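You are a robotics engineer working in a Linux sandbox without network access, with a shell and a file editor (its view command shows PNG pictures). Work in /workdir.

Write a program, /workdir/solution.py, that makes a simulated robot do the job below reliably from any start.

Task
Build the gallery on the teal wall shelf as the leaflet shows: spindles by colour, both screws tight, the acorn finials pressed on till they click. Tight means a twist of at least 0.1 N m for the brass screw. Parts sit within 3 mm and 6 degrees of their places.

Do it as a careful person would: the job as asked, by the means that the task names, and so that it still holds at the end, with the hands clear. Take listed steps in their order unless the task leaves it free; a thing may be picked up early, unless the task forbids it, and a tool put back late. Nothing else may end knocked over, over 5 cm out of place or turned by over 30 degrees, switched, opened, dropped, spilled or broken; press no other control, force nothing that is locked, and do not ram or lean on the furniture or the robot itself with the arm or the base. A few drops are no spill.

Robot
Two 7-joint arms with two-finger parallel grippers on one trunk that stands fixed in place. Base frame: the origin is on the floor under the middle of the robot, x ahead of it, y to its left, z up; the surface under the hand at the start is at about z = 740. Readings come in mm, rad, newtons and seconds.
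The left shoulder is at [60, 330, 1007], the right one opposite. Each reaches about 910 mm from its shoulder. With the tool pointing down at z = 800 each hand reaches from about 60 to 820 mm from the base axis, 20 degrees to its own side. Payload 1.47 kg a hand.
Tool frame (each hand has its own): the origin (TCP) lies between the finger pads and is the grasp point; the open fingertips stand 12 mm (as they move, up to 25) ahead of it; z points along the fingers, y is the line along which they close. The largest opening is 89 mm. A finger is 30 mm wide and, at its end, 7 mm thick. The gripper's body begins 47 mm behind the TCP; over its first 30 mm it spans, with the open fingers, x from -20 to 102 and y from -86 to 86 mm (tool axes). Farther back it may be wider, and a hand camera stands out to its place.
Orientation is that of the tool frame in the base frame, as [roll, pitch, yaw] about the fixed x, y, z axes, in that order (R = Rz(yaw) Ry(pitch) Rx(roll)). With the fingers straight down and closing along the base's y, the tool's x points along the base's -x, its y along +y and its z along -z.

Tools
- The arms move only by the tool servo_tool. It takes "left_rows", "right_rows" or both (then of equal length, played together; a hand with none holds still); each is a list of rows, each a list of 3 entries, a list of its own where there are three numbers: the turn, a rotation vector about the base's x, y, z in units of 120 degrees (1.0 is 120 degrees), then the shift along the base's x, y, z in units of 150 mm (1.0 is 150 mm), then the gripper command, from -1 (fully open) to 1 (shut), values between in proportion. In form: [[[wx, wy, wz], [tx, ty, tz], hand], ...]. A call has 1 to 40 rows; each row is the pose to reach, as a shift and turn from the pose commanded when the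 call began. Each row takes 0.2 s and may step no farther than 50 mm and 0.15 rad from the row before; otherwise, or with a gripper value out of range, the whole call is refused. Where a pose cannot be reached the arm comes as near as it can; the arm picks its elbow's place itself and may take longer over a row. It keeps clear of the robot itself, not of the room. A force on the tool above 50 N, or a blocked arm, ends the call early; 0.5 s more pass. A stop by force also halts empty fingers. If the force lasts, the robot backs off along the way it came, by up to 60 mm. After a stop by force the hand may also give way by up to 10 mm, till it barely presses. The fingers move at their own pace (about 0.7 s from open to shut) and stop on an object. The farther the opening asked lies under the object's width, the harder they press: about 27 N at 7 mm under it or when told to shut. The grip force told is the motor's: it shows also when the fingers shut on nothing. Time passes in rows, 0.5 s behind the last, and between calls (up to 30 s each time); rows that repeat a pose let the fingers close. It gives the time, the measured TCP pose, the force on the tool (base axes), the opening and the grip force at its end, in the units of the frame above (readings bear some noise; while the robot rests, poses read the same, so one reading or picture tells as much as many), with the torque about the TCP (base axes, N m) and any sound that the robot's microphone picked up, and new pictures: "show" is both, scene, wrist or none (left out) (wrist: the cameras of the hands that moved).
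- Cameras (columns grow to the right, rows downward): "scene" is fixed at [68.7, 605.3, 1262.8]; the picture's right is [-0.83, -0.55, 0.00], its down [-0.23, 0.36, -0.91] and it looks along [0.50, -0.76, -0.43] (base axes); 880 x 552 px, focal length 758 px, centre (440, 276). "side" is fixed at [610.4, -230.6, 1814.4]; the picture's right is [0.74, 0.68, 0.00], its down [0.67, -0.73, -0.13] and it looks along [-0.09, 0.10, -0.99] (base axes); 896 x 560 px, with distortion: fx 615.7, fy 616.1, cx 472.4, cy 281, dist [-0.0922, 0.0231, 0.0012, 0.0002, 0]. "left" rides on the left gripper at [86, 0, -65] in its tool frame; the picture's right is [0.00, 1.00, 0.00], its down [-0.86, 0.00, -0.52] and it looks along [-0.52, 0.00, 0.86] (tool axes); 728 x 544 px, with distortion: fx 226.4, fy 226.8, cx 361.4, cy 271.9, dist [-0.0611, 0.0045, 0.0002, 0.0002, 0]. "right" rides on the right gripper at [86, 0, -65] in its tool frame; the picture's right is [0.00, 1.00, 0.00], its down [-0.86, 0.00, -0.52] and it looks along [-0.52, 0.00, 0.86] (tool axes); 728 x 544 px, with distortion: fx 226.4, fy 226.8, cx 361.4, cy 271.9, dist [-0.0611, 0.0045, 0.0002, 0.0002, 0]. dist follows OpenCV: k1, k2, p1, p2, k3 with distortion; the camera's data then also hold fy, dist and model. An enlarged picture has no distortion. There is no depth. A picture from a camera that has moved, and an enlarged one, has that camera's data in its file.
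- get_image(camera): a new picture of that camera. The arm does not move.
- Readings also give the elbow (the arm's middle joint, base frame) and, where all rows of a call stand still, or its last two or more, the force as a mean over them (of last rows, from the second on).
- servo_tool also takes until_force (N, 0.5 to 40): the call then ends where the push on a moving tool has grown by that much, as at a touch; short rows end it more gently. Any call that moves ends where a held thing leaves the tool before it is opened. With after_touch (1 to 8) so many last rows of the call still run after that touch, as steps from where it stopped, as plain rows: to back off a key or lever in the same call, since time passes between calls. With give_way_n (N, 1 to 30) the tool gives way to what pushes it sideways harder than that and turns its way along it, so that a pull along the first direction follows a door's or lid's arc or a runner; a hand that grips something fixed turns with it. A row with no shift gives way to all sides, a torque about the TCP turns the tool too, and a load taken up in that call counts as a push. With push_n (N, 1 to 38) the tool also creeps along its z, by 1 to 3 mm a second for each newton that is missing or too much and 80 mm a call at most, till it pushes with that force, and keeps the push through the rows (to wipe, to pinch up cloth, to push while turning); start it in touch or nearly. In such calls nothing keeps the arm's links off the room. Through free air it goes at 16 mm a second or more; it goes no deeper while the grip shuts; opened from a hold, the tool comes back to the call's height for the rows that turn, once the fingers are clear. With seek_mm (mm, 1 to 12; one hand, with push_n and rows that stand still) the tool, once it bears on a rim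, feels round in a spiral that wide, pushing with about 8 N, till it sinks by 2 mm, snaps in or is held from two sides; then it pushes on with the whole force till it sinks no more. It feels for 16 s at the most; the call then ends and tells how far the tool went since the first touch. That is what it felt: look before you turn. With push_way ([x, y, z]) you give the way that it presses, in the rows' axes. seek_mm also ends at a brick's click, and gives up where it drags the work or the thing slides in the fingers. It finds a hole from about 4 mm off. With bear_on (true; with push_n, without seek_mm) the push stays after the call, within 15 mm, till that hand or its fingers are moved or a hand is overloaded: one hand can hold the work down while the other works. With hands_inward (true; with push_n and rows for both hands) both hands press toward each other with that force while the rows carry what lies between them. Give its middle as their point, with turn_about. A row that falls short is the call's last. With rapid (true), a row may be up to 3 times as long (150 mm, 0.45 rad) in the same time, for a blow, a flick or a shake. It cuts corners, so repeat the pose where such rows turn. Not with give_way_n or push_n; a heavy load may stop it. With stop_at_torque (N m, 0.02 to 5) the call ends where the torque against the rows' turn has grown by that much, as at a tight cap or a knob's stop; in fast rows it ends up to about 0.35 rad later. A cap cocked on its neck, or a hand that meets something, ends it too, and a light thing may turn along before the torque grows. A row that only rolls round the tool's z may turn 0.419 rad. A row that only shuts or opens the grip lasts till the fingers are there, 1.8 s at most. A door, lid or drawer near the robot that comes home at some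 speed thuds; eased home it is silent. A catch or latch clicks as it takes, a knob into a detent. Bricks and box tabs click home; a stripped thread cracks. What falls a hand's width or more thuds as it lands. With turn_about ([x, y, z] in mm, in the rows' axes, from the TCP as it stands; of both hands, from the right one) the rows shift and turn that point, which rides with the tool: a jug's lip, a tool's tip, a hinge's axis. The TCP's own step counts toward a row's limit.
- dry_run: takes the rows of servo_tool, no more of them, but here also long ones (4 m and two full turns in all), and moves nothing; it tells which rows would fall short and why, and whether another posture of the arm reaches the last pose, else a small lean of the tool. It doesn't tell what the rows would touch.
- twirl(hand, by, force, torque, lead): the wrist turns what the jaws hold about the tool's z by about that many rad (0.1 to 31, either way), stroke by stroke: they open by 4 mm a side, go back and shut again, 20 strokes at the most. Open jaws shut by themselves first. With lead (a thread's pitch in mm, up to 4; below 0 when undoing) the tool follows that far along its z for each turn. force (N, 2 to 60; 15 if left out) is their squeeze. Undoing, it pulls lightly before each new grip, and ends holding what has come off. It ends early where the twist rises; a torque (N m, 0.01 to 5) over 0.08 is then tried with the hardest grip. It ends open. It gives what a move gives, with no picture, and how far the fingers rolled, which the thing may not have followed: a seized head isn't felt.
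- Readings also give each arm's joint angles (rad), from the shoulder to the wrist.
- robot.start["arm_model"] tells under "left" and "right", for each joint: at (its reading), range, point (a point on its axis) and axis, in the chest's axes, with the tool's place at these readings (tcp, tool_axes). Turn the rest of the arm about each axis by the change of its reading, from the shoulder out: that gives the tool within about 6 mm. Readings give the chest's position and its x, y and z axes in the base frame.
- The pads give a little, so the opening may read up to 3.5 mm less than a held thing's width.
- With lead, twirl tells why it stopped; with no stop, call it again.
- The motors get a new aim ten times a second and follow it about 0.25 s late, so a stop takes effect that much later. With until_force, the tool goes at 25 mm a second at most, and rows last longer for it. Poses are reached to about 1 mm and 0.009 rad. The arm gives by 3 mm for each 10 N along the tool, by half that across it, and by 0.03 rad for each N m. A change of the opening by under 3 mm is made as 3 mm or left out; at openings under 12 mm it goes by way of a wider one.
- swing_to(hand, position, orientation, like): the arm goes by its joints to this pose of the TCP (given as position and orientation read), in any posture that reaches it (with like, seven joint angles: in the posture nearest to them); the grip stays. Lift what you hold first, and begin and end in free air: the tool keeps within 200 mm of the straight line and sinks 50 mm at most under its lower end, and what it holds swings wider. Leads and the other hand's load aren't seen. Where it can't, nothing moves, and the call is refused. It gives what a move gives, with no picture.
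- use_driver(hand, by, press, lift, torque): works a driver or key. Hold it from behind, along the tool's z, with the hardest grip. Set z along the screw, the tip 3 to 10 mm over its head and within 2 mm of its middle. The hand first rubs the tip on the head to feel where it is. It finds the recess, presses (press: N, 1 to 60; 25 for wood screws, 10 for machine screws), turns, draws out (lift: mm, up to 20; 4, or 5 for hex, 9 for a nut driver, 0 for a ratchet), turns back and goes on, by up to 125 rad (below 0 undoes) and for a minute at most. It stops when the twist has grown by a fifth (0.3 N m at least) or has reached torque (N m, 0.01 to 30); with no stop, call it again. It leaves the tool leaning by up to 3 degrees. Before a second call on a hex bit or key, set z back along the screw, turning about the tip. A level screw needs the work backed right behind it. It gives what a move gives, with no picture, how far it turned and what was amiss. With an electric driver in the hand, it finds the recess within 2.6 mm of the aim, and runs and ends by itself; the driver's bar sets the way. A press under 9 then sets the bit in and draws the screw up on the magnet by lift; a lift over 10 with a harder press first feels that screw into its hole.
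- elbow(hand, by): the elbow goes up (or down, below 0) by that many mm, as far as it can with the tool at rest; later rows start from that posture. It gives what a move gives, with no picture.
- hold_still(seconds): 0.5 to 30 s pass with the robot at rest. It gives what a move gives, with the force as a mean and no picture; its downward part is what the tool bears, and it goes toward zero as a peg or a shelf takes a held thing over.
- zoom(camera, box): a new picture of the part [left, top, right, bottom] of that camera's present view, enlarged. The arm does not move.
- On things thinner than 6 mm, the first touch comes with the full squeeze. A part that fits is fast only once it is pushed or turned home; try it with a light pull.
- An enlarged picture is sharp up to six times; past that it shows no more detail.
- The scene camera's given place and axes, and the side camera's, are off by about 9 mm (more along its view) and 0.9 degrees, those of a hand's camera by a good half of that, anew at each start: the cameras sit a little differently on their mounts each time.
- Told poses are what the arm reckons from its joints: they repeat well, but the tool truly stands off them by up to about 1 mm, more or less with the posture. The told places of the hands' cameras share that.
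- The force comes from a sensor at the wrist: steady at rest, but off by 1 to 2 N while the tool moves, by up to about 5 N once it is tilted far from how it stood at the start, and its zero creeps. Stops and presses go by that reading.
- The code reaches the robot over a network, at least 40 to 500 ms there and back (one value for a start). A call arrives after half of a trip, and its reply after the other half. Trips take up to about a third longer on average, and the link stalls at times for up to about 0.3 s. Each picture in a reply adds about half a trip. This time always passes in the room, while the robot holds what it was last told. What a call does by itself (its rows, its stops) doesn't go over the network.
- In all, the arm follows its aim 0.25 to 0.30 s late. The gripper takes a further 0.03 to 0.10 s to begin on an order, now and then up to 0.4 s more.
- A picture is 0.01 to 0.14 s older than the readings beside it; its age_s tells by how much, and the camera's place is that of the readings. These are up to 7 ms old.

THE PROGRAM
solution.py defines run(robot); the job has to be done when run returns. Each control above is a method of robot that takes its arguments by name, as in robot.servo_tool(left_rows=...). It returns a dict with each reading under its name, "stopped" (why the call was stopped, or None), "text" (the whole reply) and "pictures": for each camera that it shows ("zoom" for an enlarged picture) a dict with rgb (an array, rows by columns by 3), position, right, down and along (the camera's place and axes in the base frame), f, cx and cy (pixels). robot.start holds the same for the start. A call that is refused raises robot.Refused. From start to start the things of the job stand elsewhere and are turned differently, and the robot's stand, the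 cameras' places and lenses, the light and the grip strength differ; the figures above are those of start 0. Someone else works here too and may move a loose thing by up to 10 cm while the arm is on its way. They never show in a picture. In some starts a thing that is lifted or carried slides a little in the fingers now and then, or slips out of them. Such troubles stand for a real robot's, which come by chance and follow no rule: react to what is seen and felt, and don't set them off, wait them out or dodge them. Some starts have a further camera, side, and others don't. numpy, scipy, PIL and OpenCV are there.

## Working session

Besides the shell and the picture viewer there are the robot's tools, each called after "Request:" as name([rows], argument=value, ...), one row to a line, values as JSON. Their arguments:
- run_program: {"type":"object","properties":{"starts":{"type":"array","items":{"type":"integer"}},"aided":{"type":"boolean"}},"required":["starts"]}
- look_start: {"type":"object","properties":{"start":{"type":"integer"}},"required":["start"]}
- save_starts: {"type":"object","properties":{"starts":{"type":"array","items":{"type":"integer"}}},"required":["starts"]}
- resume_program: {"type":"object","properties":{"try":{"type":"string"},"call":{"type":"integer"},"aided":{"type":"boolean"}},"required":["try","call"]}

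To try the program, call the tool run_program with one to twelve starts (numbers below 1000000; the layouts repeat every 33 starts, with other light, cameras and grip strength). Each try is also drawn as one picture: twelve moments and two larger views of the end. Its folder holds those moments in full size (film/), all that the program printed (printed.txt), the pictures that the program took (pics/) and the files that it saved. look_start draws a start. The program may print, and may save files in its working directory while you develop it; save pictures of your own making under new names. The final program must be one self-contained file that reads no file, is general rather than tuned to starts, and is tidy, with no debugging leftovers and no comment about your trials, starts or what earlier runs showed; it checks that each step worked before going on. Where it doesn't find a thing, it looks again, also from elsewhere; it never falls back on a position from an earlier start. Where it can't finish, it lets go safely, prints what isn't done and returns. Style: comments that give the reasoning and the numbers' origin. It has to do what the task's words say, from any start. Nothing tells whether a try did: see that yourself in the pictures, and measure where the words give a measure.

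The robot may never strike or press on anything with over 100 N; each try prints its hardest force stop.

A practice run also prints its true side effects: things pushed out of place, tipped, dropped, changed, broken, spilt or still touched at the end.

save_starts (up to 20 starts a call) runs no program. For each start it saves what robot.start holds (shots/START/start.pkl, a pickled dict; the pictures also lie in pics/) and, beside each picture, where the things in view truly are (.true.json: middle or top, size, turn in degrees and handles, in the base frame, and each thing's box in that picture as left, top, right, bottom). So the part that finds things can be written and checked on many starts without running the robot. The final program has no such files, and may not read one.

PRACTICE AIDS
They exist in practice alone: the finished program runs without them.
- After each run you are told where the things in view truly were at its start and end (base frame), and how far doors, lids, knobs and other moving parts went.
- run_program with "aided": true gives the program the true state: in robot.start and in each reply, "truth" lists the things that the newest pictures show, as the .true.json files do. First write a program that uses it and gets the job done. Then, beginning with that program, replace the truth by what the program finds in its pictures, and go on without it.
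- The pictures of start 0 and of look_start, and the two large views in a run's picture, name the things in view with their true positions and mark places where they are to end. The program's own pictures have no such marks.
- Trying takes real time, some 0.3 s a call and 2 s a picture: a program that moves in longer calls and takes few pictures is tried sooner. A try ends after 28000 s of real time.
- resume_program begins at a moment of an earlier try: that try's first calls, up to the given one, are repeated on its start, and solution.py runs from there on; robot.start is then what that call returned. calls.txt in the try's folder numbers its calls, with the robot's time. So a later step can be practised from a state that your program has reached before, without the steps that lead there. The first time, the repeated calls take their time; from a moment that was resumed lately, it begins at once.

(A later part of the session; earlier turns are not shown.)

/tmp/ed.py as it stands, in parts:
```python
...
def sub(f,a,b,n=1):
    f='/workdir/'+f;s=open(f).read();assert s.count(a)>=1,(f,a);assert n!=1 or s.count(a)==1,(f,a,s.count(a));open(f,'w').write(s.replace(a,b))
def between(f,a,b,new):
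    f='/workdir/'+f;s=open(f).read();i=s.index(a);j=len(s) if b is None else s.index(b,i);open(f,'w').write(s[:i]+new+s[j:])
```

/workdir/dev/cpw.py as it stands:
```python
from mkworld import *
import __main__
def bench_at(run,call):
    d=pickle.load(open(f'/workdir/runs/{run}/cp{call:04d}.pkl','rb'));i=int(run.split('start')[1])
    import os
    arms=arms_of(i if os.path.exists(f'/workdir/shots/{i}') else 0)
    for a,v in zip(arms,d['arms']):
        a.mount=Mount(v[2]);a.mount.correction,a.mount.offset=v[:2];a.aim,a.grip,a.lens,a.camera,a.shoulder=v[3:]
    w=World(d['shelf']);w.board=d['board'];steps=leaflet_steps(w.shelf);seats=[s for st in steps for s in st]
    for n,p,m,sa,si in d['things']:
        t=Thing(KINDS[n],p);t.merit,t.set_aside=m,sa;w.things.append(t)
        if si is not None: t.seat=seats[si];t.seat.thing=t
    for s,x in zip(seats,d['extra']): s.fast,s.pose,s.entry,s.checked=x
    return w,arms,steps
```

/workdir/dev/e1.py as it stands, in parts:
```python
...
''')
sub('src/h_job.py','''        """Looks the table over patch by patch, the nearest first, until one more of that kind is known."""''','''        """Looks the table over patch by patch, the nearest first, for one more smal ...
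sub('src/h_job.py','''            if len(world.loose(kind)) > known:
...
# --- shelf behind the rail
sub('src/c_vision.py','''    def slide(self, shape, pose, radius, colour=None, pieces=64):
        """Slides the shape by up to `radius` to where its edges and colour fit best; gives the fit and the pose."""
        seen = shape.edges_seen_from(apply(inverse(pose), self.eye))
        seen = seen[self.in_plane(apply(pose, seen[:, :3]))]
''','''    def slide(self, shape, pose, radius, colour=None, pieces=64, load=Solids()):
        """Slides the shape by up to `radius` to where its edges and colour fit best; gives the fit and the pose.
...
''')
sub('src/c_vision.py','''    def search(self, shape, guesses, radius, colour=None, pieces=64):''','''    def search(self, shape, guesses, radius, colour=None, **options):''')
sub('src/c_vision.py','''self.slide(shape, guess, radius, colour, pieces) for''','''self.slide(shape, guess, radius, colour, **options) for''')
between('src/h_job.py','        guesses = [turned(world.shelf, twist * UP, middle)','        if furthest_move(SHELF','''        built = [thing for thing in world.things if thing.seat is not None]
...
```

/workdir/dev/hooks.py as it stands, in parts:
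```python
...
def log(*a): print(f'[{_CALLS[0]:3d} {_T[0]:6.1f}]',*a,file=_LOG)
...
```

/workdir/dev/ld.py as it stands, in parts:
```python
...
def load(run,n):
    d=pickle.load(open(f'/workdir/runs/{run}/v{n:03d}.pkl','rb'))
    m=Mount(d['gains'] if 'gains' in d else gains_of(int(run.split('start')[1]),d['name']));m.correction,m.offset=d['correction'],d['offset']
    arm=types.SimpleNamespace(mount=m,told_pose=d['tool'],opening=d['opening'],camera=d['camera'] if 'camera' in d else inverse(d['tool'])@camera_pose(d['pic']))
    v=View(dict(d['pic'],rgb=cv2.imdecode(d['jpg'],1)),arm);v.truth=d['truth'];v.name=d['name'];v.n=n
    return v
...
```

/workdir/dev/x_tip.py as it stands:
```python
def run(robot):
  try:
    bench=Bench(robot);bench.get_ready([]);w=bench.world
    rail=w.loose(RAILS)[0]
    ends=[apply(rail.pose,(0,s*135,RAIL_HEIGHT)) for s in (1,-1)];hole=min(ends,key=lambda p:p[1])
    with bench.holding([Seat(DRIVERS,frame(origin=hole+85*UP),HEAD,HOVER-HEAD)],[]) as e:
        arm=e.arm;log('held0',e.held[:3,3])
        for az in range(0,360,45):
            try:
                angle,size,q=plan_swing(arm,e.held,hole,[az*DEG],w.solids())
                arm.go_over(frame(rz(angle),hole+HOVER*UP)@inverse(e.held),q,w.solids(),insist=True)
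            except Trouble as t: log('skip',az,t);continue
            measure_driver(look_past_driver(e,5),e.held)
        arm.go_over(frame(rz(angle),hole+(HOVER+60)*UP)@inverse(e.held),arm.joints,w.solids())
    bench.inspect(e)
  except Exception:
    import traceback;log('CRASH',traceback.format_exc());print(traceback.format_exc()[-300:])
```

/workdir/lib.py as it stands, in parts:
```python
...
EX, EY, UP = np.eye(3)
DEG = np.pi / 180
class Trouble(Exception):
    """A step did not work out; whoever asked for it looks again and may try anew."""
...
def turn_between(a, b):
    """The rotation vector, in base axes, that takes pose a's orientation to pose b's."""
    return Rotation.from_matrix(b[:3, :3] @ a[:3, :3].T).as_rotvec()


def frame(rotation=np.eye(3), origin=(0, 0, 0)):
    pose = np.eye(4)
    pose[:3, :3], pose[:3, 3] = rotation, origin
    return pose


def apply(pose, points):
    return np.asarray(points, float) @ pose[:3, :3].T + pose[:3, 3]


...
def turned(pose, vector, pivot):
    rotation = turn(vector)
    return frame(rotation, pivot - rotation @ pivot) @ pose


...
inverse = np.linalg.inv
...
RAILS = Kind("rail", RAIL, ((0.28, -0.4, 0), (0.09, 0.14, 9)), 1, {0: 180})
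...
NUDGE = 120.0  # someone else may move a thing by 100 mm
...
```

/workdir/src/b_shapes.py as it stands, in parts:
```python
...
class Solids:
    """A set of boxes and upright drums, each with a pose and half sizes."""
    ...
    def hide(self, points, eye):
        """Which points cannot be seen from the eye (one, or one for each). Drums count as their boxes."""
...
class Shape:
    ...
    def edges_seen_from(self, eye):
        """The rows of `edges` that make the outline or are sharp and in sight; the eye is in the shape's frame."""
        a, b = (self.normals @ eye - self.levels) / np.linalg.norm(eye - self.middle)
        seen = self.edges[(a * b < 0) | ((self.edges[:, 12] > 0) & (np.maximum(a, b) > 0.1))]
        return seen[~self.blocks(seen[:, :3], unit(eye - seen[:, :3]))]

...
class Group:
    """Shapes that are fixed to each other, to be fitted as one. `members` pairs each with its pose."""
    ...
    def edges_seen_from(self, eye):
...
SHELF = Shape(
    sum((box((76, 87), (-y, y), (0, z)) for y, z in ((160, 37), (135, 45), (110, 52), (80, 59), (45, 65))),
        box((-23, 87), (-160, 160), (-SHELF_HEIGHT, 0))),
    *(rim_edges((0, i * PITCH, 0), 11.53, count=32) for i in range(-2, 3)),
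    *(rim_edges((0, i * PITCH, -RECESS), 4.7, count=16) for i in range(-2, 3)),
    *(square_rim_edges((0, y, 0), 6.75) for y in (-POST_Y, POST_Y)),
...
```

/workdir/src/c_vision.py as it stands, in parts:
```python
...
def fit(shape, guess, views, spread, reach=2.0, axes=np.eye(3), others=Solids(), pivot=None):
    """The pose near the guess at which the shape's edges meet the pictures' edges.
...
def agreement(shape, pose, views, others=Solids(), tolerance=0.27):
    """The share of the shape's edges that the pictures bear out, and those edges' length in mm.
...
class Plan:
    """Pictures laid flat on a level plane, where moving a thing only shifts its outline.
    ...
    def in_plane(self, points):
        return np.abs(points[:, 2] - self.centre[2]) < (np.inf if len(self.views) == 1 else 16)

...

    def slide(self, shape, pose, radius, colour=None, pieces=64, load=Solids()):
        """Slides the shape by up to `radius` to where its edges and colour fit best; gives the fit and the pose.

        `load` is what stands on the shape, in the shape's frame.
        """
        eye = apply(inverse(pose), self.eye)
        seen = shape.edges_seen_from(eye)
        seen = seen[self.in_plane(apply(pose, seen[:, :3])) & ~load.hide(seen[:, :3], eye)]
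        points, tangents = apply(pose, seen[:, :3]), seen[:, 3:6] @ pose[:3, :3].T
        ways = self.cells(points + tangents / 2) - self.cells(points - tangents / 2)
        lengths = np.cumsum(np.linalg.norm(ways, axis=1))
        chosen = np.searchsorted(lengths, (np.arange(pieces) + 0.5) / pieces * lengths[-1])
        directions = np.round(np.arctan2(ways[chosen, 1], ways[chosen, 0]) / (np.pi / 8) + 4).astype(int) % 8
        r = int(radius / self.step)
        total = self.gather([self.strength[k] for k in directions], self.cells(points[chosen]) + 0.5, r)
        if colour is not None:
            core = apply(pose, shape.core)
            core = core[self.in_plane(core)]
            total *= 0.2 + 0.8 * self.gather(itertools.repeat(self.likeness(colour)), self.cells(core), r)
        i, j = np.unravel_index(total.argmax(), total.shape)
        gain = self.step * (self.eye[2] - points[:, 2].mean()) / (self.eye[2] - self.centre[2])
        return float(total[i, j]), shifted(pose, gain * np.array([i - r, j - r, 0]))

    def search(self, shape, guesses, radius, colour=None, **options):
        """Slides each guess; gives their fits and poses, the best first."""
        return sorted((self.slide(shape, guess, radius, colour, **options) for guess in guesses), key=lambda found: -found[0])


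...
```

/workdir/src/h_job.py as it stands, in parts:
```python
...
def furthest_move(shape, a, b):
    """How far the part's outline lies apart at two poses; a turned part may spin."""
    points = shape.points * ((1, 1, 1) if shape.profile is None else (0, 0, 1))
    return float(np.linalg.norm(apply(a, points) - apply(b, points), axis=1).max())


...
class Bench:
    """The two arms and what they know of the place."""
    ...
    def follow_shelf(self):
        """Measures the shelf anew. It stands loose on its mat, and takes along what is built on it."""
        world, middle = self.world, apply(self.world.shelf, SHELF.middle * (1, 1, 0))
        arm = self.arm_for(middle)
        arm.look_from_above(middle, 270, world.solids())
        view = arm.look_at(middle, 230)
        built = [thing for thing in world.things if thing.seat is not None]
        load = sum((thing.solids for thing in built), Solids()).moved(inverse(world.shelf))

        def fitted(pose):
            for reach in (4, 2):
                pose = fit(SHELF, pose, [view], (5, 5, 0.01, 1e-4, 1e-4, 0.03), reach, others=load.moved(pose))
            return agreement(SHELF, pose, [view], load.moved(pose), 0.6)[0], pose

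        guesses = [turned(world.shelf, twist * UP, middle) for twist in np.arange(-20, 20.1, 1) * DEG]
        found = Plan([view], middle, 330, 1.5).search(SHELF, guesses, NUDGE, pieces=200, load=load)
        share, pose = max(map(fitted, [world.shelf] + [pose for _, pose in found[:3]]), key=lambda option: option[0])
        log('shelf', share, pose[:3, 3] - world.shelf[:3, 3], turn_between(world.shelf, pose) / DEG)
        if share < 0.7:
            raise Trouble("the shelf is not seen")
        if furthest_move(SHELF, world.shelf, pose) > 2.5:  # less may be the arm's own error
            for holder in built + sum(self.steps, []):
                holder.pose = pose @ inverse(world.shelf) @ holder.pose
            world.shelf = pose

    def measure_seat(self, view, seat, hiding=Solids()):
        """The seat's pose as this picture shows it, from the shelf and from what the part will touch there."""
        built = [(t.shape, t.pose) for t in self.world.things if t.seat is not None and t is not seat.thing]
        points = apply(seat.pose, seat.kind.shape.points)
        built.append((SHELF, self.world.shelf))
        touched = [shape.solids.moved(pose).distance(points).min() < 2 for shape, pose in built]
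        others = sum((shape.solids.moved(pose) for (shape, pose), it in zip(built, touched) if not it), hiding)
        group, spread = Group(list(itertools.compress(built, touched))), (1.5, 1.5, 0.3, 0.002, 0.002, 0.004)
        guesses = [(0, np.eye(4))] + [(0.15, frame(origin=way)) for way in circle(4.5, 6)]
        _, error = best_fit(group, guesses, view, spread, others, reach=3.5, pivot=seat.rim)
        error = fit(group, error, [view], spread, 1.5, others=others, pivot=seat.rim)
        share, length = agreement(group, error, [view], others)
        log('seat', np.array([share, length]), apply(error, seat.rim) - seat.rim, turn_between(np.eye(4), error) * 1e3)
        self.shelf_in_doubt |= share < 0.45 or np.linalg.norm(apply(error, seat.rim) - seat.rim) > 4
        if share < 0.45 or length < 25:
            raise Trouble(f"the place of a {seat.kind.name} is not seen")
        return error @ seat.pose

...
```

```bash
cd /workdir/dev; sed -n 179,200p ../src/b_shapes.py; cat > e3.py <<'E'
from ed import *
between('src/h_job.py','        built = [thing for thing in world.things if thing.seat is not None]\n        load =','    def measure_seat','''        built = [thing for thing in world.things if thing.seat is not None]
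        whole = Group([(SHELF, world.shelf)] + [(thing.shape, thing.pose) for thing in built])

        def fitted(move):
            for reach in (4, 2):
                move = fit(whole, move, [view], (5, 5, 0.01, 1e-4, 1e-4, 0.03), reach, pivot=apply(move, middle))
            return agreement(whole, move, [view], tolerance=0.6)[0], move

        # Once the rail is on, it hides much of the shelf and is the better mark.
        shape, pose = next(((thing.shape, thing.pose) for thing in built if thing.kind is RAILS), (SHELF, world.shelf))
        guesses = [turned(pose, twist * UP, middle) for twist in np.arange(-20, 20.1, 1) * DEG]
        found = Plan([view], pose[:3, 3], 330, 1.5).search(shape, guesses, NUDGE, pieces=200)
        share, move = max(map(fitted, [np.eye(4)] + [it @ inverse(pose) for _, it in found[:3]]), key=lambda option: option[0])
        log('shelf', share, apply(move, middle) - middle, turn_between(np.eye(4), move) / DEG)
        if share < 0.7:
            raise Trouble("the shelf is not seen")
        if furthest_move(SHELF, world.shelf, move @ world.shelf) > 2.5:  # less may be the arm's own error
            for holder in built + sum(self.steps, []):
                holder.pose = move @ holder.pose
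            world.shelf = move @ world.shelf

''')
sub('src/c_vision.py','''    def slide(self, shape, pose, radius, colour=None, pieces=64, load=Solids()):
        """Slides the shape by up to `radius` to where its edges and colour fit best; gives the fit and the pose.

        `load` is what stands on the shape, in the shape's frame.
        """
        eye = apply(inverse(pose), self.eye)
        seen = shape.edges_seen_from(eye)
        seen = seen[self.in_plane(apply(pose, seen[:, :3])) & ~load.hide(seen[:, :3], eye)]
''','''    def slide(self, shape, pose, radius, colour=None, pieces=64):
        """Slides the shape by up to `radius` to where its edges and colour fit best; gives the fit and the pose."""
        seen = shape.edges_seen_from(apply(inverse(pose), self.eye))
        seen = seen[self.in_plane(apply(pose, seen[:, :3]))]
''')
sub('src/c_vision.py','''    def search(self, shape, guesses, radius, colour=None, **options):''','''    def search(self, shape, guesses, radius, colour=None, pieces=64):''')
sub('src/c_vision.py','''self.slide(shape, guess, radius, colour, **options) for''','''self.slide(shape, guess, radius, colour, pieces) for''')
E
python3 e3.py; cd ..; python3 build.py dev/hooks.py dev/x_tip.py; cd dev; cat > t_fs.py <<'E'
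from cpw import *
from ld import *
import glob,re,time
lib.log=print
for r in ('024_start15','024_start11','024_start0','024_start19','024_start16'):
  txt=open(f'/workdir/runs/{r}/log.txt').read()
  for c in re.findall(r'\[ *(\d+) +[0-9.]+\] shelf \(',txt)[:1]:
    n=int(re.search(r'\[ *%s +[0-9.]+\] view (\d+)'%c,txt).group(1));c=int(c)
    cp=max(int(f[-8:-4]) for f in glob.glob(f'/workdir/runs/{r}/cp*') if int(f[-8:-4])<c)
    w,arms,steps=bench_at(r,cp);v=load(r,n);print(r,c,sum(t.seat is not None for t in w.things))
    b=Bench.__new__(Bench);b.world=w;b.steps=steps
    b.arm_for=lambda p: types.SimpleNamespace(look_from_above=lambda *a:None,look_at=lambda *a:v)
    for mv in (np.eye(4),frame(origin=(20,-35,0)),turned(frame(origin=(-50,20,0)),0.1*UP,w.shelf[:3,3])):
        w.shelf=mv@w.shelf
        for t in w.things:
            if t.seat: t.pose=mv@t.pose
        try: b.follow_shelf()
        except Trouble as e: print(e)
E
python3 t_fs.py
```

```text
class Group:
    """Shapes that are fixed to each other, to be fitted as one. `members` pairs each with its pose."""

    def __init__(self, members):
        self.members = members
        self.solids = [shape.solids.grown(-0.3).moved(pose) for shape, pose in members]

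    def edges_seen_from(self, eye):
        found = []
        for i, (shape, pose) in enumerate(self.members):
            seen = shape.edges_seen_from(apply(inverse(pose), eye))
            vectors = seen[:, :12].reshape(-1, 4, 3) @ pose[:3, :3].T
            vectors[:, 0] += pose[:3, 3]
            hidden = sum(self.solids[:i] + self.solids[i + 1:], Solids()).hide(vectors[:, 0], eye)
            found.append(np.c_[vectors.reshape(-1, 12), seen[:, 12]][~hidden])
        return np.vstack(found)

    @staticmethod
    def stand_out(seen, _):
        return np.ones(len(seen), bool)


024_start15 490 13
shelf 0.918007677914742 [ 0.83 -0.11  0.  ] [0.   0.   0.02]
shelf 0.917831307119601 [-19.18  34.89   0.  ] [0.   0.   0.02]
shelf 0.917968888489112 [ 51.85 -17.26   0.  ] [ 0.    0.   -5.73]
024_start11 491 13
shelf 0.8857053345887149 [ 0.26 -0.47 -0.  ] [ 0.    0.   -0.51]
shelf 0.8847618393190984 [-19.74  34.53  -0.  ] [ 0.    0.   -0.51]
shelf 0.8857053535684897 [ 51.83 -17.21  -0.  ] [ 0.    0.   -5.73]
024_start0 453 13
shelf 0.9098859382613792 [ 1.02 -0.19  0.  ] [ 0.    0.   -0.07]
shelf 0.908732475481657 [-18.98  34.81   0.  ] [ 0.    0.   -0.07]
shelf 0.910349895394265 [ 51.84 -17.28   0.  ] [ 0.    0.   -5.73]
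024_start19 446 13
shelf 0.9253264071469535 [0.75 0.09 0.  ] [-0.    0.    0.21]
shelf 0.925326386141047 [-19.25  35.09   0.  ] [-0.    0.    0.21]
shelf 0.9259559768961357 [ 51.88 -17.25   0.  ] [-0.    0.   -5.73]
024_start16 439 13
shelf 0.9296694805961037 [ 0.9  -0.05 -0.  ] [0.   0.   0.14]
shelf 0.9290314848378575 [-19.1   34.95  -0.  ] [0.   0.   0.14]
shelf 0.9296695091093947 [ 51.86 -17.27  -0.  ] [ 0.    0.   -5.73]
```

Request:
run_program(starts=[34,35,36,38,39,43,45,47,49,51], aided=true)

```text
start 34: the program ran to its end; ended at 163 s after 81 calls; force stops 0; side effects: none; picture: runs/025_start34/film.png
truly, at the start (base frame, mm): china ferrule middle [575.0, -248.0, 756.0], turned 139.0 degrees; blue spindle middle [615.0, 317.0, 796.0], turned -90.0 degrees; china ferrule middle [847.0, -62.0, 756.0], turned -176.0 degrees; orange spindle middle [685.0, 347.0, 796.0], turned -90.0 degrees; china ferrule middle [596.0, -304.0, 756.0], turned -143.0 degrees; yellow spindle middle [615.0, 372.0, 796.0], turned -90.0 degrees; china ferrule middle [539.0, -44.0, 756.0], turned 21.0 degrees; orange spindle middle [615.0, 262.0, 796.0], turned -90.0 degrees; china ferrule middle [711.0, -374.0, 756.0], turned 144.0 degrees; blue spindle middle [685.0, 292.0, 796.0], turned -90.0 degrees; oak gallery rail middle [595.0, 22.0, 757.0], turned -90.0 degrees; square post middle [633.0, 92.0, 791.0], turned -108.0 degrees; square post middle [728.0, 354.0, 791.0], turned 164.0 degrees; brass screw middle [647.0, -207.0, 753.0], turned 43.0 degrees; acorn finial middle [659.0, -360.0, 759.0], turned -113.0 degrees; brass screw middle [666.0, -250.0, 753.0], turned -61.0 degrees
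truly, at the end (base frame, mm): china ferrule middle [575.0, -248.0, 756.0], turned 139.0 degrees; blue spindle middle [615.0, 317.0, 796.0], turned -90.0 degrees; china ferrule middle [847.0, -62.0, 756.0], turned -176.0 degrees; orange spindle middle [685.0, 347.0, 796.0], turned -90.0 degrees; china ferrule middle [596.0, -304.0, 756.0], turned -143.0 degrees; yellow spindle middle [615.0, 372.0, 796.0], turned -90.0 degrees; china ferrule middle [539.0, -44.0, 756.0], turned 21.0 degrees; orange spindle middle [615.0, 262.0, 796.0], turned -90.0 degrees; china ferrule middle [711.0, -374.0, 756.0], turned 144.0 degrees; blue spindle middle [685.0, 292.0, 796.0], turned -90.0 degrees; oak gallery rail middle [595.0, 22.0, 757.0], turned -90.0 degrees; square post middle [633.0, 92.0, 791.0], turned -108.0 degrees; square post middle [728.0, 354.0, 791.0], turned 164.0 degrees; brass screw middle [647.0, -207.0, 753.0], turned 43.0 degrees; acorn finial middle [659.0, -360.0, 759.0], turned -113.0 degrees; brass screw middle [666.0, -250.0, 753.0], turned -61.0 degrees
ion.py", line 2164, in holding
    errand = self.approach(errand.arm, thing, [seat for seat in seats if seat.kind is thing.kind], eye)
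  File "solution.py", line 2107, in approach
    raise Trouble(f"no grip on the {thing.kind.name} has room")
<run_path>.Trouble: no grip on the screwdriver has room

start 35: the program ran to its end; ended at 254 s after 157 calls; force stops 0; side effects: none; picture: runs/025_start35/film.png
truly, at the start (base frame, mm): china ferrule middle [628.0, -266.0, 756.0], turned -175.0 degrees; blue spindle middle [565.0, 317.0, 796.0], turned -90.0 degrees; china ferrule middle [454.0, -25.0, 750.0], turned 82.0 degrees; orange spindle middle [635.0, 347.0, 796.0], turned -90.0 degrees; china ferrule middle [644.0, -354.0, 756.0], turned -155.0 degrees; yellow spindle middle [565.0, 372.0, 796.0], turned -90.0 degrees; china ferrule middle [628.0, -201.0, 756.0], turned -155.0 degrees; orange spindle middle [565.0, 262.0, 796.0], turned -90.0 degrees; china ferrule middle [547.0, -408.0, 747.0], turned 6.0 degrees; blue spindle middle [635.0, 292.0, 796.0], turned -90.0 degrees; oak gallery rail middle [473.0, 168.0, 757.0], turned -91.0 degrees; square post middle [603.0, 110.0, 791.0], turned 5.0 degrees; square post middle [655.0, 255.0, 791.0], turned -173.0 degrees; brass screw middle [592.0, -109.0, 753.0], turned 69.0 degrees; acorn finial middle [586.0, -303.0, 759.0], turned -156.0 degrees; brass screw middle [631.0, -158.0, 753.0], turned 37.0 degrees
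truly, at the end (base frame, mm): china ferrule middle [628.0, -266.0, 756.0], turned -175.0 degrees; blue spindle middle [565.0, 317.0, 796.0], turned -90.0 degrees; china ferrule middle [454.0, -25.0, 750.0], turned 82.0 degrees; orange spindle middle [635.0, 347.0, 796.0], turned -90.0 degrees; china ferrule middle [644.0, -354.0, 756.0], turned -155.0 degrees; yellow spindle middle [565.0, 372.0, 796.0], turned -90.0 degrees; china ferrule middle [628.0, -201.0, 756.0], turned -155.0 degrees; orange spindle middle [565.0, 262.0, 796.0], turned -90.0 degrees; china ferrule middle [547.0, -408.0, 747.0], turned 6.0 degrees; blue spindle middle [635.0, 292.0, 796.0], turned -90.0 degrees; oak gallery rail middle [473.0, 168.0, 757.0], turned -91.0 degrees; square post middle [603.0, 110.0, 791.0], turned 5.0 degrees; square post middle [655.0, 255.0, 791.0], turned -173.0 degrees; brass screw middle [592.0, -109.0, 753.0], turned 69.0 degrees; acorn finial middle [586.0, -303.0, 759.0], turned -156.0 degrees; brass screw middle [631.0, -158.0, 753.0], turned 37.0 degrees

start 36: the program ran to its end; ended at 305 s after 154 calls; force stops 0; side effects: none; picture: runs/025_start36/film.png
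truly, at the start (base frame, mm): china ferrule middle [571.0, -373.0, 756.0], turned 161.0 degrees; blue spindle middle [515.0, 317.0, 796.0], turned -90.0 degrees; china ferrule middle [458.0, -398.0, 747.0], turned 12.0 degrees; orange spindle middle [585.0, 347.0, 796.0], turned -90.0 degrees; china ferrule middle [441.0, -61.0, 756.0], turned -88.0 degrees; yellow spindle middle [515.0, 372.0, 796.0], turned -90.0 degrees; china ferrule middle [425.0, 31.0, 756.0], turned 83.0 degrees; orange spindle middle [515.0, 262.0, 796.0], turned -90.0 degrees; china ferrule middle [448.0, -144.0, 756.0], turned -2.0 degrees; blue spindle middle [585.0, 292.0, 796.0], turned -90.0 degrees; oak gallery rail middle [526.0, 52.0, 757.0], turned 97.0 degrees; square post middle [700.0, 382.0, 791.0], turned 77.0 degrees; square post middle [550.0, 448.0, 782.0], turned -178.0 degrees; brass screw middle [664.0, -176.0, 753.0], turned -2.0 degrees; acorn finial middle [549.0, -312.0, 759.0], turned -60.0 degrees; brass screw middle [582.0, -235.0, 753.0], turned -85.0 degrees
truly, at the end (base frame, mm): china ferrule middle [571.0, -373.0, 756.0], turned 161.0 degrees; blue spindle middle [515.0, 317.0, 796.0], turned -90.0 degrees; china ferrule middle [458.0, -398.0, 747.0], turned 12.0 degrees; orange spindle middle [585.0, 347.0, 796.0], turned -90.0 degrees; china ferrule middle [441.0, -61.0, 756.0], turned -88.0 degrees; yellow spindle middle [515.0, 372.0, 796.0], turned -90.0 degrees; china ferrule middle [425.0, 31.0, 756.0], turned 83.0 degrees; orange spindle middle [515.0, 262.0, 796.0], turned -90.0 degrees; china ferrule middle [448.0, -144.0, 756.0], turned -2.0 degrees; blue spindle middle [585.0, 292.0, 796.0], turned -90.0 degrees; oak gallery rail middle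 [526.0, 52.0, 757.0], turned 97.0 degrees; square post middle [700.0, 382.0, 791.0], turned 77.0 degrees; square post middle [550.0, 448.0, 782.0], turned -178.0 degrees; brass screw middle [664.0, -176.0, 753.0], turned -2.0 degrees; acorn finial middle [549.0, -312.0, 759.0], turned -60.0 degrees; brass screw middle [582.0, -235.0, 753.0], turned -85.0 degrees

start 38: the program ran to its end; ended at 81 s after 52 calls; force stops 0; side effects: none; picture: runs/025_start38/film.png
truly, at the start (base frame, mm): china ferrule middle [390.0, -162.0, 756.0], turned 30.0 degrees; blue spindle middle [465.0, 217.0, 796.0], turned -90.0 degrees; china ferrule middle [372.0, -94.0, 756.0], turned -166.0 degrees; orange spindle middle [535.0, 247.0, 796.0], turned -90.0 degrees; china ferrule middle [458.0, -435.0, 756.0], turned -54.0 degrees; yellow spindle middle [465.0, 272.0, 796.0], turned -90.0 degrees; china ferrule middle [495.0, -19.0, 756.0], turned -24.0 degrees; orange spindle middle [465.0, 162.0, 796.0], turned -90.0 degrees; china ferrule middle [587.0, -515.0, 747.0], turned 121.0 degrees; blue spindle middle [535.0, 192.0, 796.0], turned -90.0 degrees; oak gallery rail middle [445.0, -78.0, 757.0], turned -90.0 degrees; square post middle [565.0, 155.0, 791.0], turned -61.0 degrees; square post middle [474.0, 110.0, 791.0], turned 68.0 degrees; brass screw middle [526.0, -350.0, 753.0], turned -90.0 degrees; acorn finial middle [492.0, -512.0, 750.0], turned 83.0 degrees; brass screw middle [628.0, -381.0, 753.0], turned -107.0 degrees
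truly, at the end (base frame, mm): china ferrule middle [390.0, -162.0, 756.0], turned 30.0 degrees; blue spindle middle [465.0, 217.0, 796.0], turned -90.0 degrees; china ferrule middle [372.0, -94.0, 756.0], turned -166.0 degrees; orange spindle middle [535.0, 247.0, 796.0], turned -90.0 degrees; china ferrule middle [458.0, -435.0, 756.0], turned -54.0 degrees; yellow spindle middle [465.0, 272.0, 796.0], turned -90.0 degrees; china ferrule middle [495.0, -19.0, 756.0], turned -24.0 degrees; orange spindle middle [465.0, 162.0, 796.0], turned -90.0 degrees; china ferrule middle [587.0, -515.0, 747.0], turned 121.0 degrees; blue spindle middle [535.0, 192.0, 796.0], turned -90.0 degrees; oak gallery rail middle [445.0, -78.0, 757.0], turned -90.0 degrees; square post middle [565.0, 155.0, 791.0], turned -61.0 degrees; square post middle [474.0, 110.0, 791.0], turned 68.0 degrees; brass screw middle [526.0, -350.0, 753.0], turned -90.0 degrees; acorn finial middle [492.0, -512.0, 750.0], turned 83.0 degrees; brass screw middle [628.0, -381.0, 753.0], turned -107.0 degrees
~~~~~^^^^^^^^^^^^^^^^^^^^^^^^
  File "solution.py", line 1216, in calibrate
    shelf = solve_mount(rolled, [], shelf)
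  File "solution.py", line 1194, in solve_mount
    raise Trouble("the calibration does not fit its own pictures")
<run_path>.Trouble: the calibration does not fit its own pictures

start 39: the program ran to its end; ended at 263 s after 148 calls; force stops 0; side effects: none; picture: runs/025_start39/film.png
truly, at the start (base frame, mm): china ferrule middle [486.0, 41.0, 756.0], turned -83.0 degrees; blue spindle middle [565.0, 367.0, 796.0], turned -90.0 degrees; china ferrule middle [453.0, 84.0, 747.0], turned -60.0 degrees; orange spindle middle [635.0, 397.0, 796.0], turned -90.0 degrees; china ferrule middle [484.0, -219.0, 756.0], turned 113.0 degrees; yellow spindle middle [565.0, 422.0, 796.0], turned -90.0 degrees; china ferrule middle [546.0, -365.0, 747.0], turned -174.0 degrees; orange spindle middle [565.0, 312.0, 796.0], turned -90.0 degrees; china ferrule middle [478.0, -164.0, 756.0], turned -163.0 degrees; blue spindle middle [635.0, 342.0, 796.0], turned -90.0 degrees; oak gallery rail middle [545.0, 72.0, 757.0], turned -90.0 degrees; square post middle [632.0, 268.0, 791.0], turned -92.0 degrees; square post middle [508.0, 296.0, 791.0], turned 168.0 degrees; brass screw middle [604.0, -115.0, 753.0], turned -180.0 degrees; acorn finial middle [603.0, -346.0, 750.0], turned 51.0 degrees; brass screw middle [726.0, -219.0, 753.0], turned 100.0 degrees
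truly, at the end (base frame, mm): china ferrule middle [486.0, 41.0, 756.0], turned -83.0 degrees; blue spindle middle [565.0, 367.0, 796.0], turned -90.0 degrees; china ferrule middle [453.0, 84.0, 747.0], turned -60.0 degrees; orange spindle middle [635.0, 397.0, 796.0], turned -90.0 degrees; china ferrule middle [484.0, -219.0, 756.0], turned 113.0 degrees; yellow spindle middle [565.0, 422.0, 796.0], turned -90.0 degrees; china ferrule middle [546.0, -365.0, 747.0], turned -174.0 degrees; orange spindle middle [565.0, 312.0, 796.0], turned -90.0 degrees; china ferrule middle [478.0, -164.0, 756.0], turned -163.0 degrees; blue spindle middle [635.0, 342.0, 796.0], turned -90.0 degrees; oak gallery rail middle [545.0, 72.0, 757.0], turned -90.0 degrees; square post middle [632.0, 268.0, 791.0], turned -92.0 degrees; square post middle [508.0, 296.0, 791.0], turned 168.0 degrees; brass screw middle [604.0, -115.0, 753.0], turned -180.0 degrees; acorn finial middle [603.0, -346.0, 750.0], turned 51.0 degrees; brass screw middle [726.0, -219.0, 753.0], turned 100.0 degrees

start 43: the program ran to its end; ended at 264 s after 146 calls; force stops 0; side effects: none; picture: runs/025_start43/film.png
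truly, at the start (base frame, mm): china ferrule middle [479.0, -416.0, 756.0], turned -128.0 degrees; blue spindle middle [565.0, 217.0, 796.0], turned -90.0 degrees; china ferrule middle [586.0, -74.0, 756.0], turned 48.0 degrees; orange spindle middle [635.0, 247.0, 796.0], turned -90.0 degrees; china ferrule middle [568.0, -512.0, 747.0], turned 141.0 degrees; yellow spindle middle [565.0, 272.0, 796.0], turned -90.0 degrees; china ferrule middle [643.0, -508.0, 747.0], turned 128.0 degrees; orange spindle middle [565.0, 162.0, 796.0], turned -90.0 degrees; china ferrule middle [498.0, -485.0, 752.0], turned 123.0 degrees; blue spindle middle [635.0, 192.0, 796.0], turned -90.0 degrees; oak gallery rail middle [545.0, -78.0, 757.0], turned -90.0 degrees; square post middle [675.0, 353.0, 782.0], turned -33.0 degrees; square post middle [633.0, 139.0, 791.0], turned -121.0 degrees; brass screw middle [592.0, -250.0, 753.0], turned 168.0 degrees; acorn finial middle [660.0, -384.0, 759.0], turned -131.0 degrees; brass screw middle [608.0, -293.0, 753.0], turned -31.0 degrees
truly, at the end (base frame, mm): china ferrule middle [479.0, -416.0, 756.0], turned -128.0 degrees; blue spindle middle [565.0, 217.0, 796.0], turned -90.0 degrees; china ferrule middle [586.0, -74.0, 756.0], turned 48.0 degrees; orange spindle middle [635.0, 247.0, 796.0], turned -90.0 degrees; china ferrule middle [568.0, -512.0, 747.0], turned 141.0 degrees; yellow spindle middle [565.0, 272.0, 796.0], turned -90.0 degrees; china ferrule middle [643.0, -508.0, 747.0], turned 128.0 degrees; orange spindle middle [565.0, 162.0, 796.0], turned -90.0 degrees; china ferrule middle [498.0, -485.0, 752.0], turned 123.0 degrees; blue spindle middle [635.0, 192.0, 796.0], turned -90.0 degrees; oak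 gallery rail middle [545.0, -78.0, 757.0], turned -90.0 degrees; square post middle [675.0, 353.0, 782.0], turned -33.0 degrees; square post middle [633.0, 139.0, 791.0], turned -121.0 degrees; brass screw middle [592.0, -250.0, 753.0], turned 168.0 degrees; acorn finial middle [660.0, -384.0, 759.0], turned -131.0 degrees; brass screw middle [608.0, -293.0, 753.0], turned -31.0 degrees

start 45: the program ran to its end; ended at 254 s after 146 calls; force stops 0; side effects: none; picture: runs/025_start45/film.png
truly, at the start (base frame, mm): china ferrule middle [814.0, -60.0, 747.0], turned -118.0 degrees; blue spindle middle [565.0, 267.0, 796.0], turned -90.0 degrees; china ferrule middle [482.0, -324.0, 756.0], turned 167.0 degrees; orange spindle middle [635.0, 297.0, 796.0], turned -90.0 degrees; china ferrule middle [711.0, -246.0, 756.0], turned -148.0 degrees; yellow spindle middle [565.0, 322.0, 796.0], turned -90.0 degrees; china ferrule middle [637.0, -459.0, 747.0], turned 167.0 degrees; orange spindle middle [565.0, 212.0, 796.0], turned -90.0 degrees; china ferrule middle [470.0, -435.0, 752.0], turned 49.0 degrees; blue spindle middle [635.0, 242.0, 796.0], turned -90.0 degrees; oak gallery rail middle [547.0, -62.0, 757.0], turned -65.0 degrees; square post middle [495.0, 333.0, 791.0], turned -60.0 degrees; square post middle [773.0, 291.0, 791.0], turned 41.0 degrees; brass screw middle [616.0, -247.0, 753.0], turned 86.0 degrees; acorn finial middle [639.0, -359.0, 759.0], turned -177.0 degrees; brass screw middle [670.0, -298.0, 762.0], turned -90.0 degrees
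truly, at the end (base frame, mm): china ferrule middle [814.0, -60.0, 747.0], turned -118.0 degrees; blue spindle middle [565.0, 267.0, 796.0], turned -90.0 degrees; china ferrule middle [482.0, -324.0, 756.0], turned 167.0 degrees; orange spindle middle [635.0, 297.0, 796.0], turned -90.0 degrees; china ferrule middle [711.0, -246.0, 756.0], turned -148.0 degrees; yellow spindle middle [565.0, 322.0, 796.0], turned -90.0 degrees; china ferrule middle [637.0, -459.0, 747.0], turned 167.0 degrees; orange spindle middle [565.0, 212.0, 796.0], turned -90.0 degrees; china ferrule middle [470.0, -435.0, 752.0], turned 49.0 degrees; blue spindle middle [635.0, 242.0, 796.0], turned -90.0 degrees; oak gallery rail middle [547.0, -62.0, 757.0], turned -65.0 degrees; square post middle [495.0, 333.0, 791.0], turned -60.0 degrees; square post middle [773.0, 291.0, 791.0], turned 41.0 degrees; brass screw middle [616.0, -247.0, 753.0], turned 86.0 degrees; acorn finial middle [639.0, -359.0, 759.0], turned -177.0 degrees; brass screw middle [670.0, -298.0, 762.0], turned -90.0 degrees

start 47: the program ran to its end; ended at 273 s after 152 calls; force stops 0; side effects: none; picture: runs/025_start47/film.png
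truly, at the start (base frame, mm): china ferrule middle [434.0, -418.0, 756.0], turned 138.0 degrees; blue spindle middle [515.0, 217.0, 796.0], turned -90.0 degrees; china ferrule middle [514.0, -389.0, 756.0], turned -10.0 degrees; orange spindle middle [585.0, 247.0, 796.0], turned -90.0 degrees; china ferrule middle [430.0, -150.0, 756.0], turned -123.0 degrees; yellow spindle middle [515.0, 272.0, 796.0], turned -90.0 degrees; china ferrule middle [462.0, -516.0, 747.0], turned 132.0 degrees; orange spindle middle [515.0, 162.0, 796.0], turned -90.0 degrees; china ferrule middle [421.0, -281.0, 756.0], turned 65.0 degrees; blue spindle middle [585.0, 192.0, 796.0], turned -90.0 degrees; oak gallery rail middle [491.0, -37.0, 757.0], turned 95.0 degrees; square post middle [619.0, 310.0, 791.0], turned 140.0 degrees; square post middle [765.0, -125.0, 782.0], turned 156.0 degrees; brass screw middle [546.0, -313.0, 753.0], turned -118.0 degrees; acorn finial middle [543.0, -449.0, 759.0], turned -173.0 degrees; brass screw middle [651.0, -385.0, 753.0], turned 18.0 degrees
truly, at the end (base frame, mm): china ferrule middle [434.0, -418.0, 756.0], turned 138.0 degrees; blue spindle middle [515.0, 217.0, 796.0], turned -90.0 degrees; china ferrule middle [514.0, -389.0, 756.0], turned -10.0 degrees; orange spindle middle [585.0, 247.0, 796.0], turned -90.0 degrees; china ferrule middle [430.0, -150.0, 756.0], turned -123.0 degrees; yellow spindle middle [515.0, 272.0, 796.0], turned -90.0 degrees; china ferrule middle [462.0, -516.0, 747.0], turned 132.0 degrees; orange spindle middle [515.0, 162.0, 796.0], turned -90.0 degrees; china ferrule middle [421.0, -281.0, 756.0], turned 65.0 degrees; blue spindle middle [585.0, 192.0, 796.0], turned -90.0 degrees; oak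 gallery rail middle [491.0, -37.0, 757.0], turned 95.0 degrees; square post middle [619.0, 310.0, 791.0], turned 140.0 degrees; square post middle [765.0, -125.0, 782.0], turned 156.0 degrees; brass screw middle [546.0, -313.0, 753.0], turned -118.0 degrees; acorn finial middle [543.0, -449.0, 759.0], turned -173.0 degrees; brass screw middle [651.0, -385.0, 753.0], turned 18.0 degrees

start 49: the program ran to its end; ended at 291 s after 171 calls; force stops 0; side effects: none; picture: runs/025_start49/film.png
truly, at the start (base frame, mm): china ferrule middle [537.0, -260.0, 756.0], turned 60.0 degrees; blue spindle middle [515.0, 167.0, 796.0], turned -90.0 degrees; china ferrule middle [439.0, -217.0, 756.0], turned -71.0 degrees; orange spindle middle [585.0, 197.0, 796.0], turned -90.0 degrees; china ferrule middle [616.0, -567.0, 747.0], turned 144.0 degrees; yellow spindle middle [515.0, 222.0, 796.0], turned -90.0 degrees; china ferrule middle [583.0, -346.0, 756.0], turned 57.0 degrees; orange spindle middle [515.0, 112.0, 796.0], turned -90.0 degrees; china ferrule middle [540.0, -120.0, 756.0], turned 176.0 degrees; blue spindle middle [585.0, 142.0, 796.0], turned -90.0 degrees; oak gallery rail middle [495.0, -128.0, 757.0], turned -90.0 degrees; square post middle [404.0, 62.0, 782.0], turned 4.0 degrees; square post middle [625.0, 185.0, 791.0], turned 65.0 degrees; brass screw middle [669.0, -352.0, 753.0], turned -29.0 degrees; acorn finial middle [563.0, -452.0, 759.0], turned 110.0 degrees; brass screw middle [679.0, -400.0, 753.0], turned 79.0 degrees
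truly, at the end (base frame, mm): china ferrule middle [537.0, -260.0, 756.0], turned 60.0 degrees; blue spindle middle [515.0, 167.0, 796.0], turned -90.0 degrees; china ferrule middle [439.0, -217.0, 756.0], turned -71.0 degrees; orange spindle middle [585.0, 197.0, 796.0], turned -90.0 degrees; china ferrule middle [616.0, -567.0, 747.0], turned 144.0 degrees; yellow spindle middle [515.0, 222.0, 796.0], turned -90.0 degrees; china ferrule middle [583.0, -346.0, 756.0], turned 57.0 degrees; orange spindle middle [515.0, 112.0, 796.0], turned -90.0 degrees; china ferrule middle [540.0, -120.0, 756.0], turned 176.0 degrees; blue spindle middle [585.0, 142.0, 796.0], turned -90.0 degrees; oak gallery rail middle [495.0, -128.0, 757.0], turned -90.0 degrees; square post middle [404.0, 62.0, 782.0], turned 4.0 degrees; square post middle [625.0, 185.0, 791.0], turned 65.0 degrees; brass screw middle [669.0, -352.0, 753.0], turned -29.0 degrees; acorn finial middle [563.0, -452.0, 759.0], turned 110.0 degrees; brass screw middle [679.0, -400.0, 753.0], turned 79.0 degrees

start 51: the program ran to its end; ended at 146 s after 81 calls; force stops 0; side effects: none; picture: runs/025_start51/film.png
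truly, at the start (base frame, mm): china ferrule middle [629.0, -344.0, 756.0], turned 151.0 degrees; blue spindle middle [615.0, 167.0, 796.0], turned -90.0 degrees; china ferrule middle [535.0, -205.0, 756.0], turned 89.0 degrees; orange spindle middle [685.0, 197.0, 796.0], turned -90.0 degrees; china ferrule middle [529.0, -152.0, 756.0], turned 101.0 degrees; yellow spindle middle [615.0, 222.0, 796.0], turned -90.0 degrees; china ferrule middle [655.0, -480.0, 756.0], turned 26.0 degrees; orange spindle middle [615.0, 112.0, 796.0], turned -90.0 degrees; china ferrule middle [638.0, -407.0, 756.0], turned -93.0 degrees; blue spindle middle [685.0, 142.0, 796.0], turned -90.0 degrees; oak gallery rail middle [618.0, -145.0, 757.0], turned 88.0 degrees; square post middle [580.0, 170.0, 791.0], turned -5.0 degrees; square post middle [790.0, 68.0, 791.0], turned -155.0 degrees; brass screw middle [755.0, -374.0, 753.0], turned -109.0 degrees; acorn finial middle [696.0, -565.0, 750.0], turned 111.0 degrees; brass screw middle [755.0, -417.0, 753.0], turned 8.0 degrees
truly, at the end (base frame, mm): china ferrule middle [629.0, -344.0, 756.0], turned 151.0 degrees; blue spindle middle [615.0, 167.0, 796.0], turned -90.0 degrees; china ferrule middle [535.0, -205.0, 756.0], turned 89.0 degrees; orange spindle middle [685.0, 197.0, 796.0], turned -90.0 degrees; china ferrule middle [529.0, -152.0, 756.0], turned 101.0 degrees; yellow spindle middle [615.0, 222.0, 796.0], turned -90.0 degrees; china ferrule middle [655.0, -480.0, 756.0], turned 26.0 degrees; orange spindle middle [615.0, 112.0, 796.0], turned -90.0 degrees; china ferrule middle [638.0, -407.0, 756.0], turned -93.0 degrees; blue spindle middle [685.0, 142.0, 796.0], turned -90.0 degrees; oak gallery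 rail middle [618.0, -145.0, 757.0], turned 88.0 degrees; square post middle [580.0, 170.0, 791.0], turned -5.0 degrees; square post middle [790.0, 68.0, 791.0], turned -155.0 degrees; brass screw middle [756.0, -374.0, 753.0], turned -47.0 degrees; acorn finial middle [696.0, -565.0, 750.0], turned 111.0 degrees; brass screw middle [755.0, -418.0, 753.0], turned -54.0 degrees
ion.py", line 2164, in holding
    errand = self.approach(errand.arm, thing, [seat for seat in seats if seat.kind is thing.kind], eye)
  File "solution.py", line 2107, in approach
    raise Trouble(f"no grip on the {thing.kind.name} has room")
<run_path>.Trouble: no grip on the screwdriver has room
```

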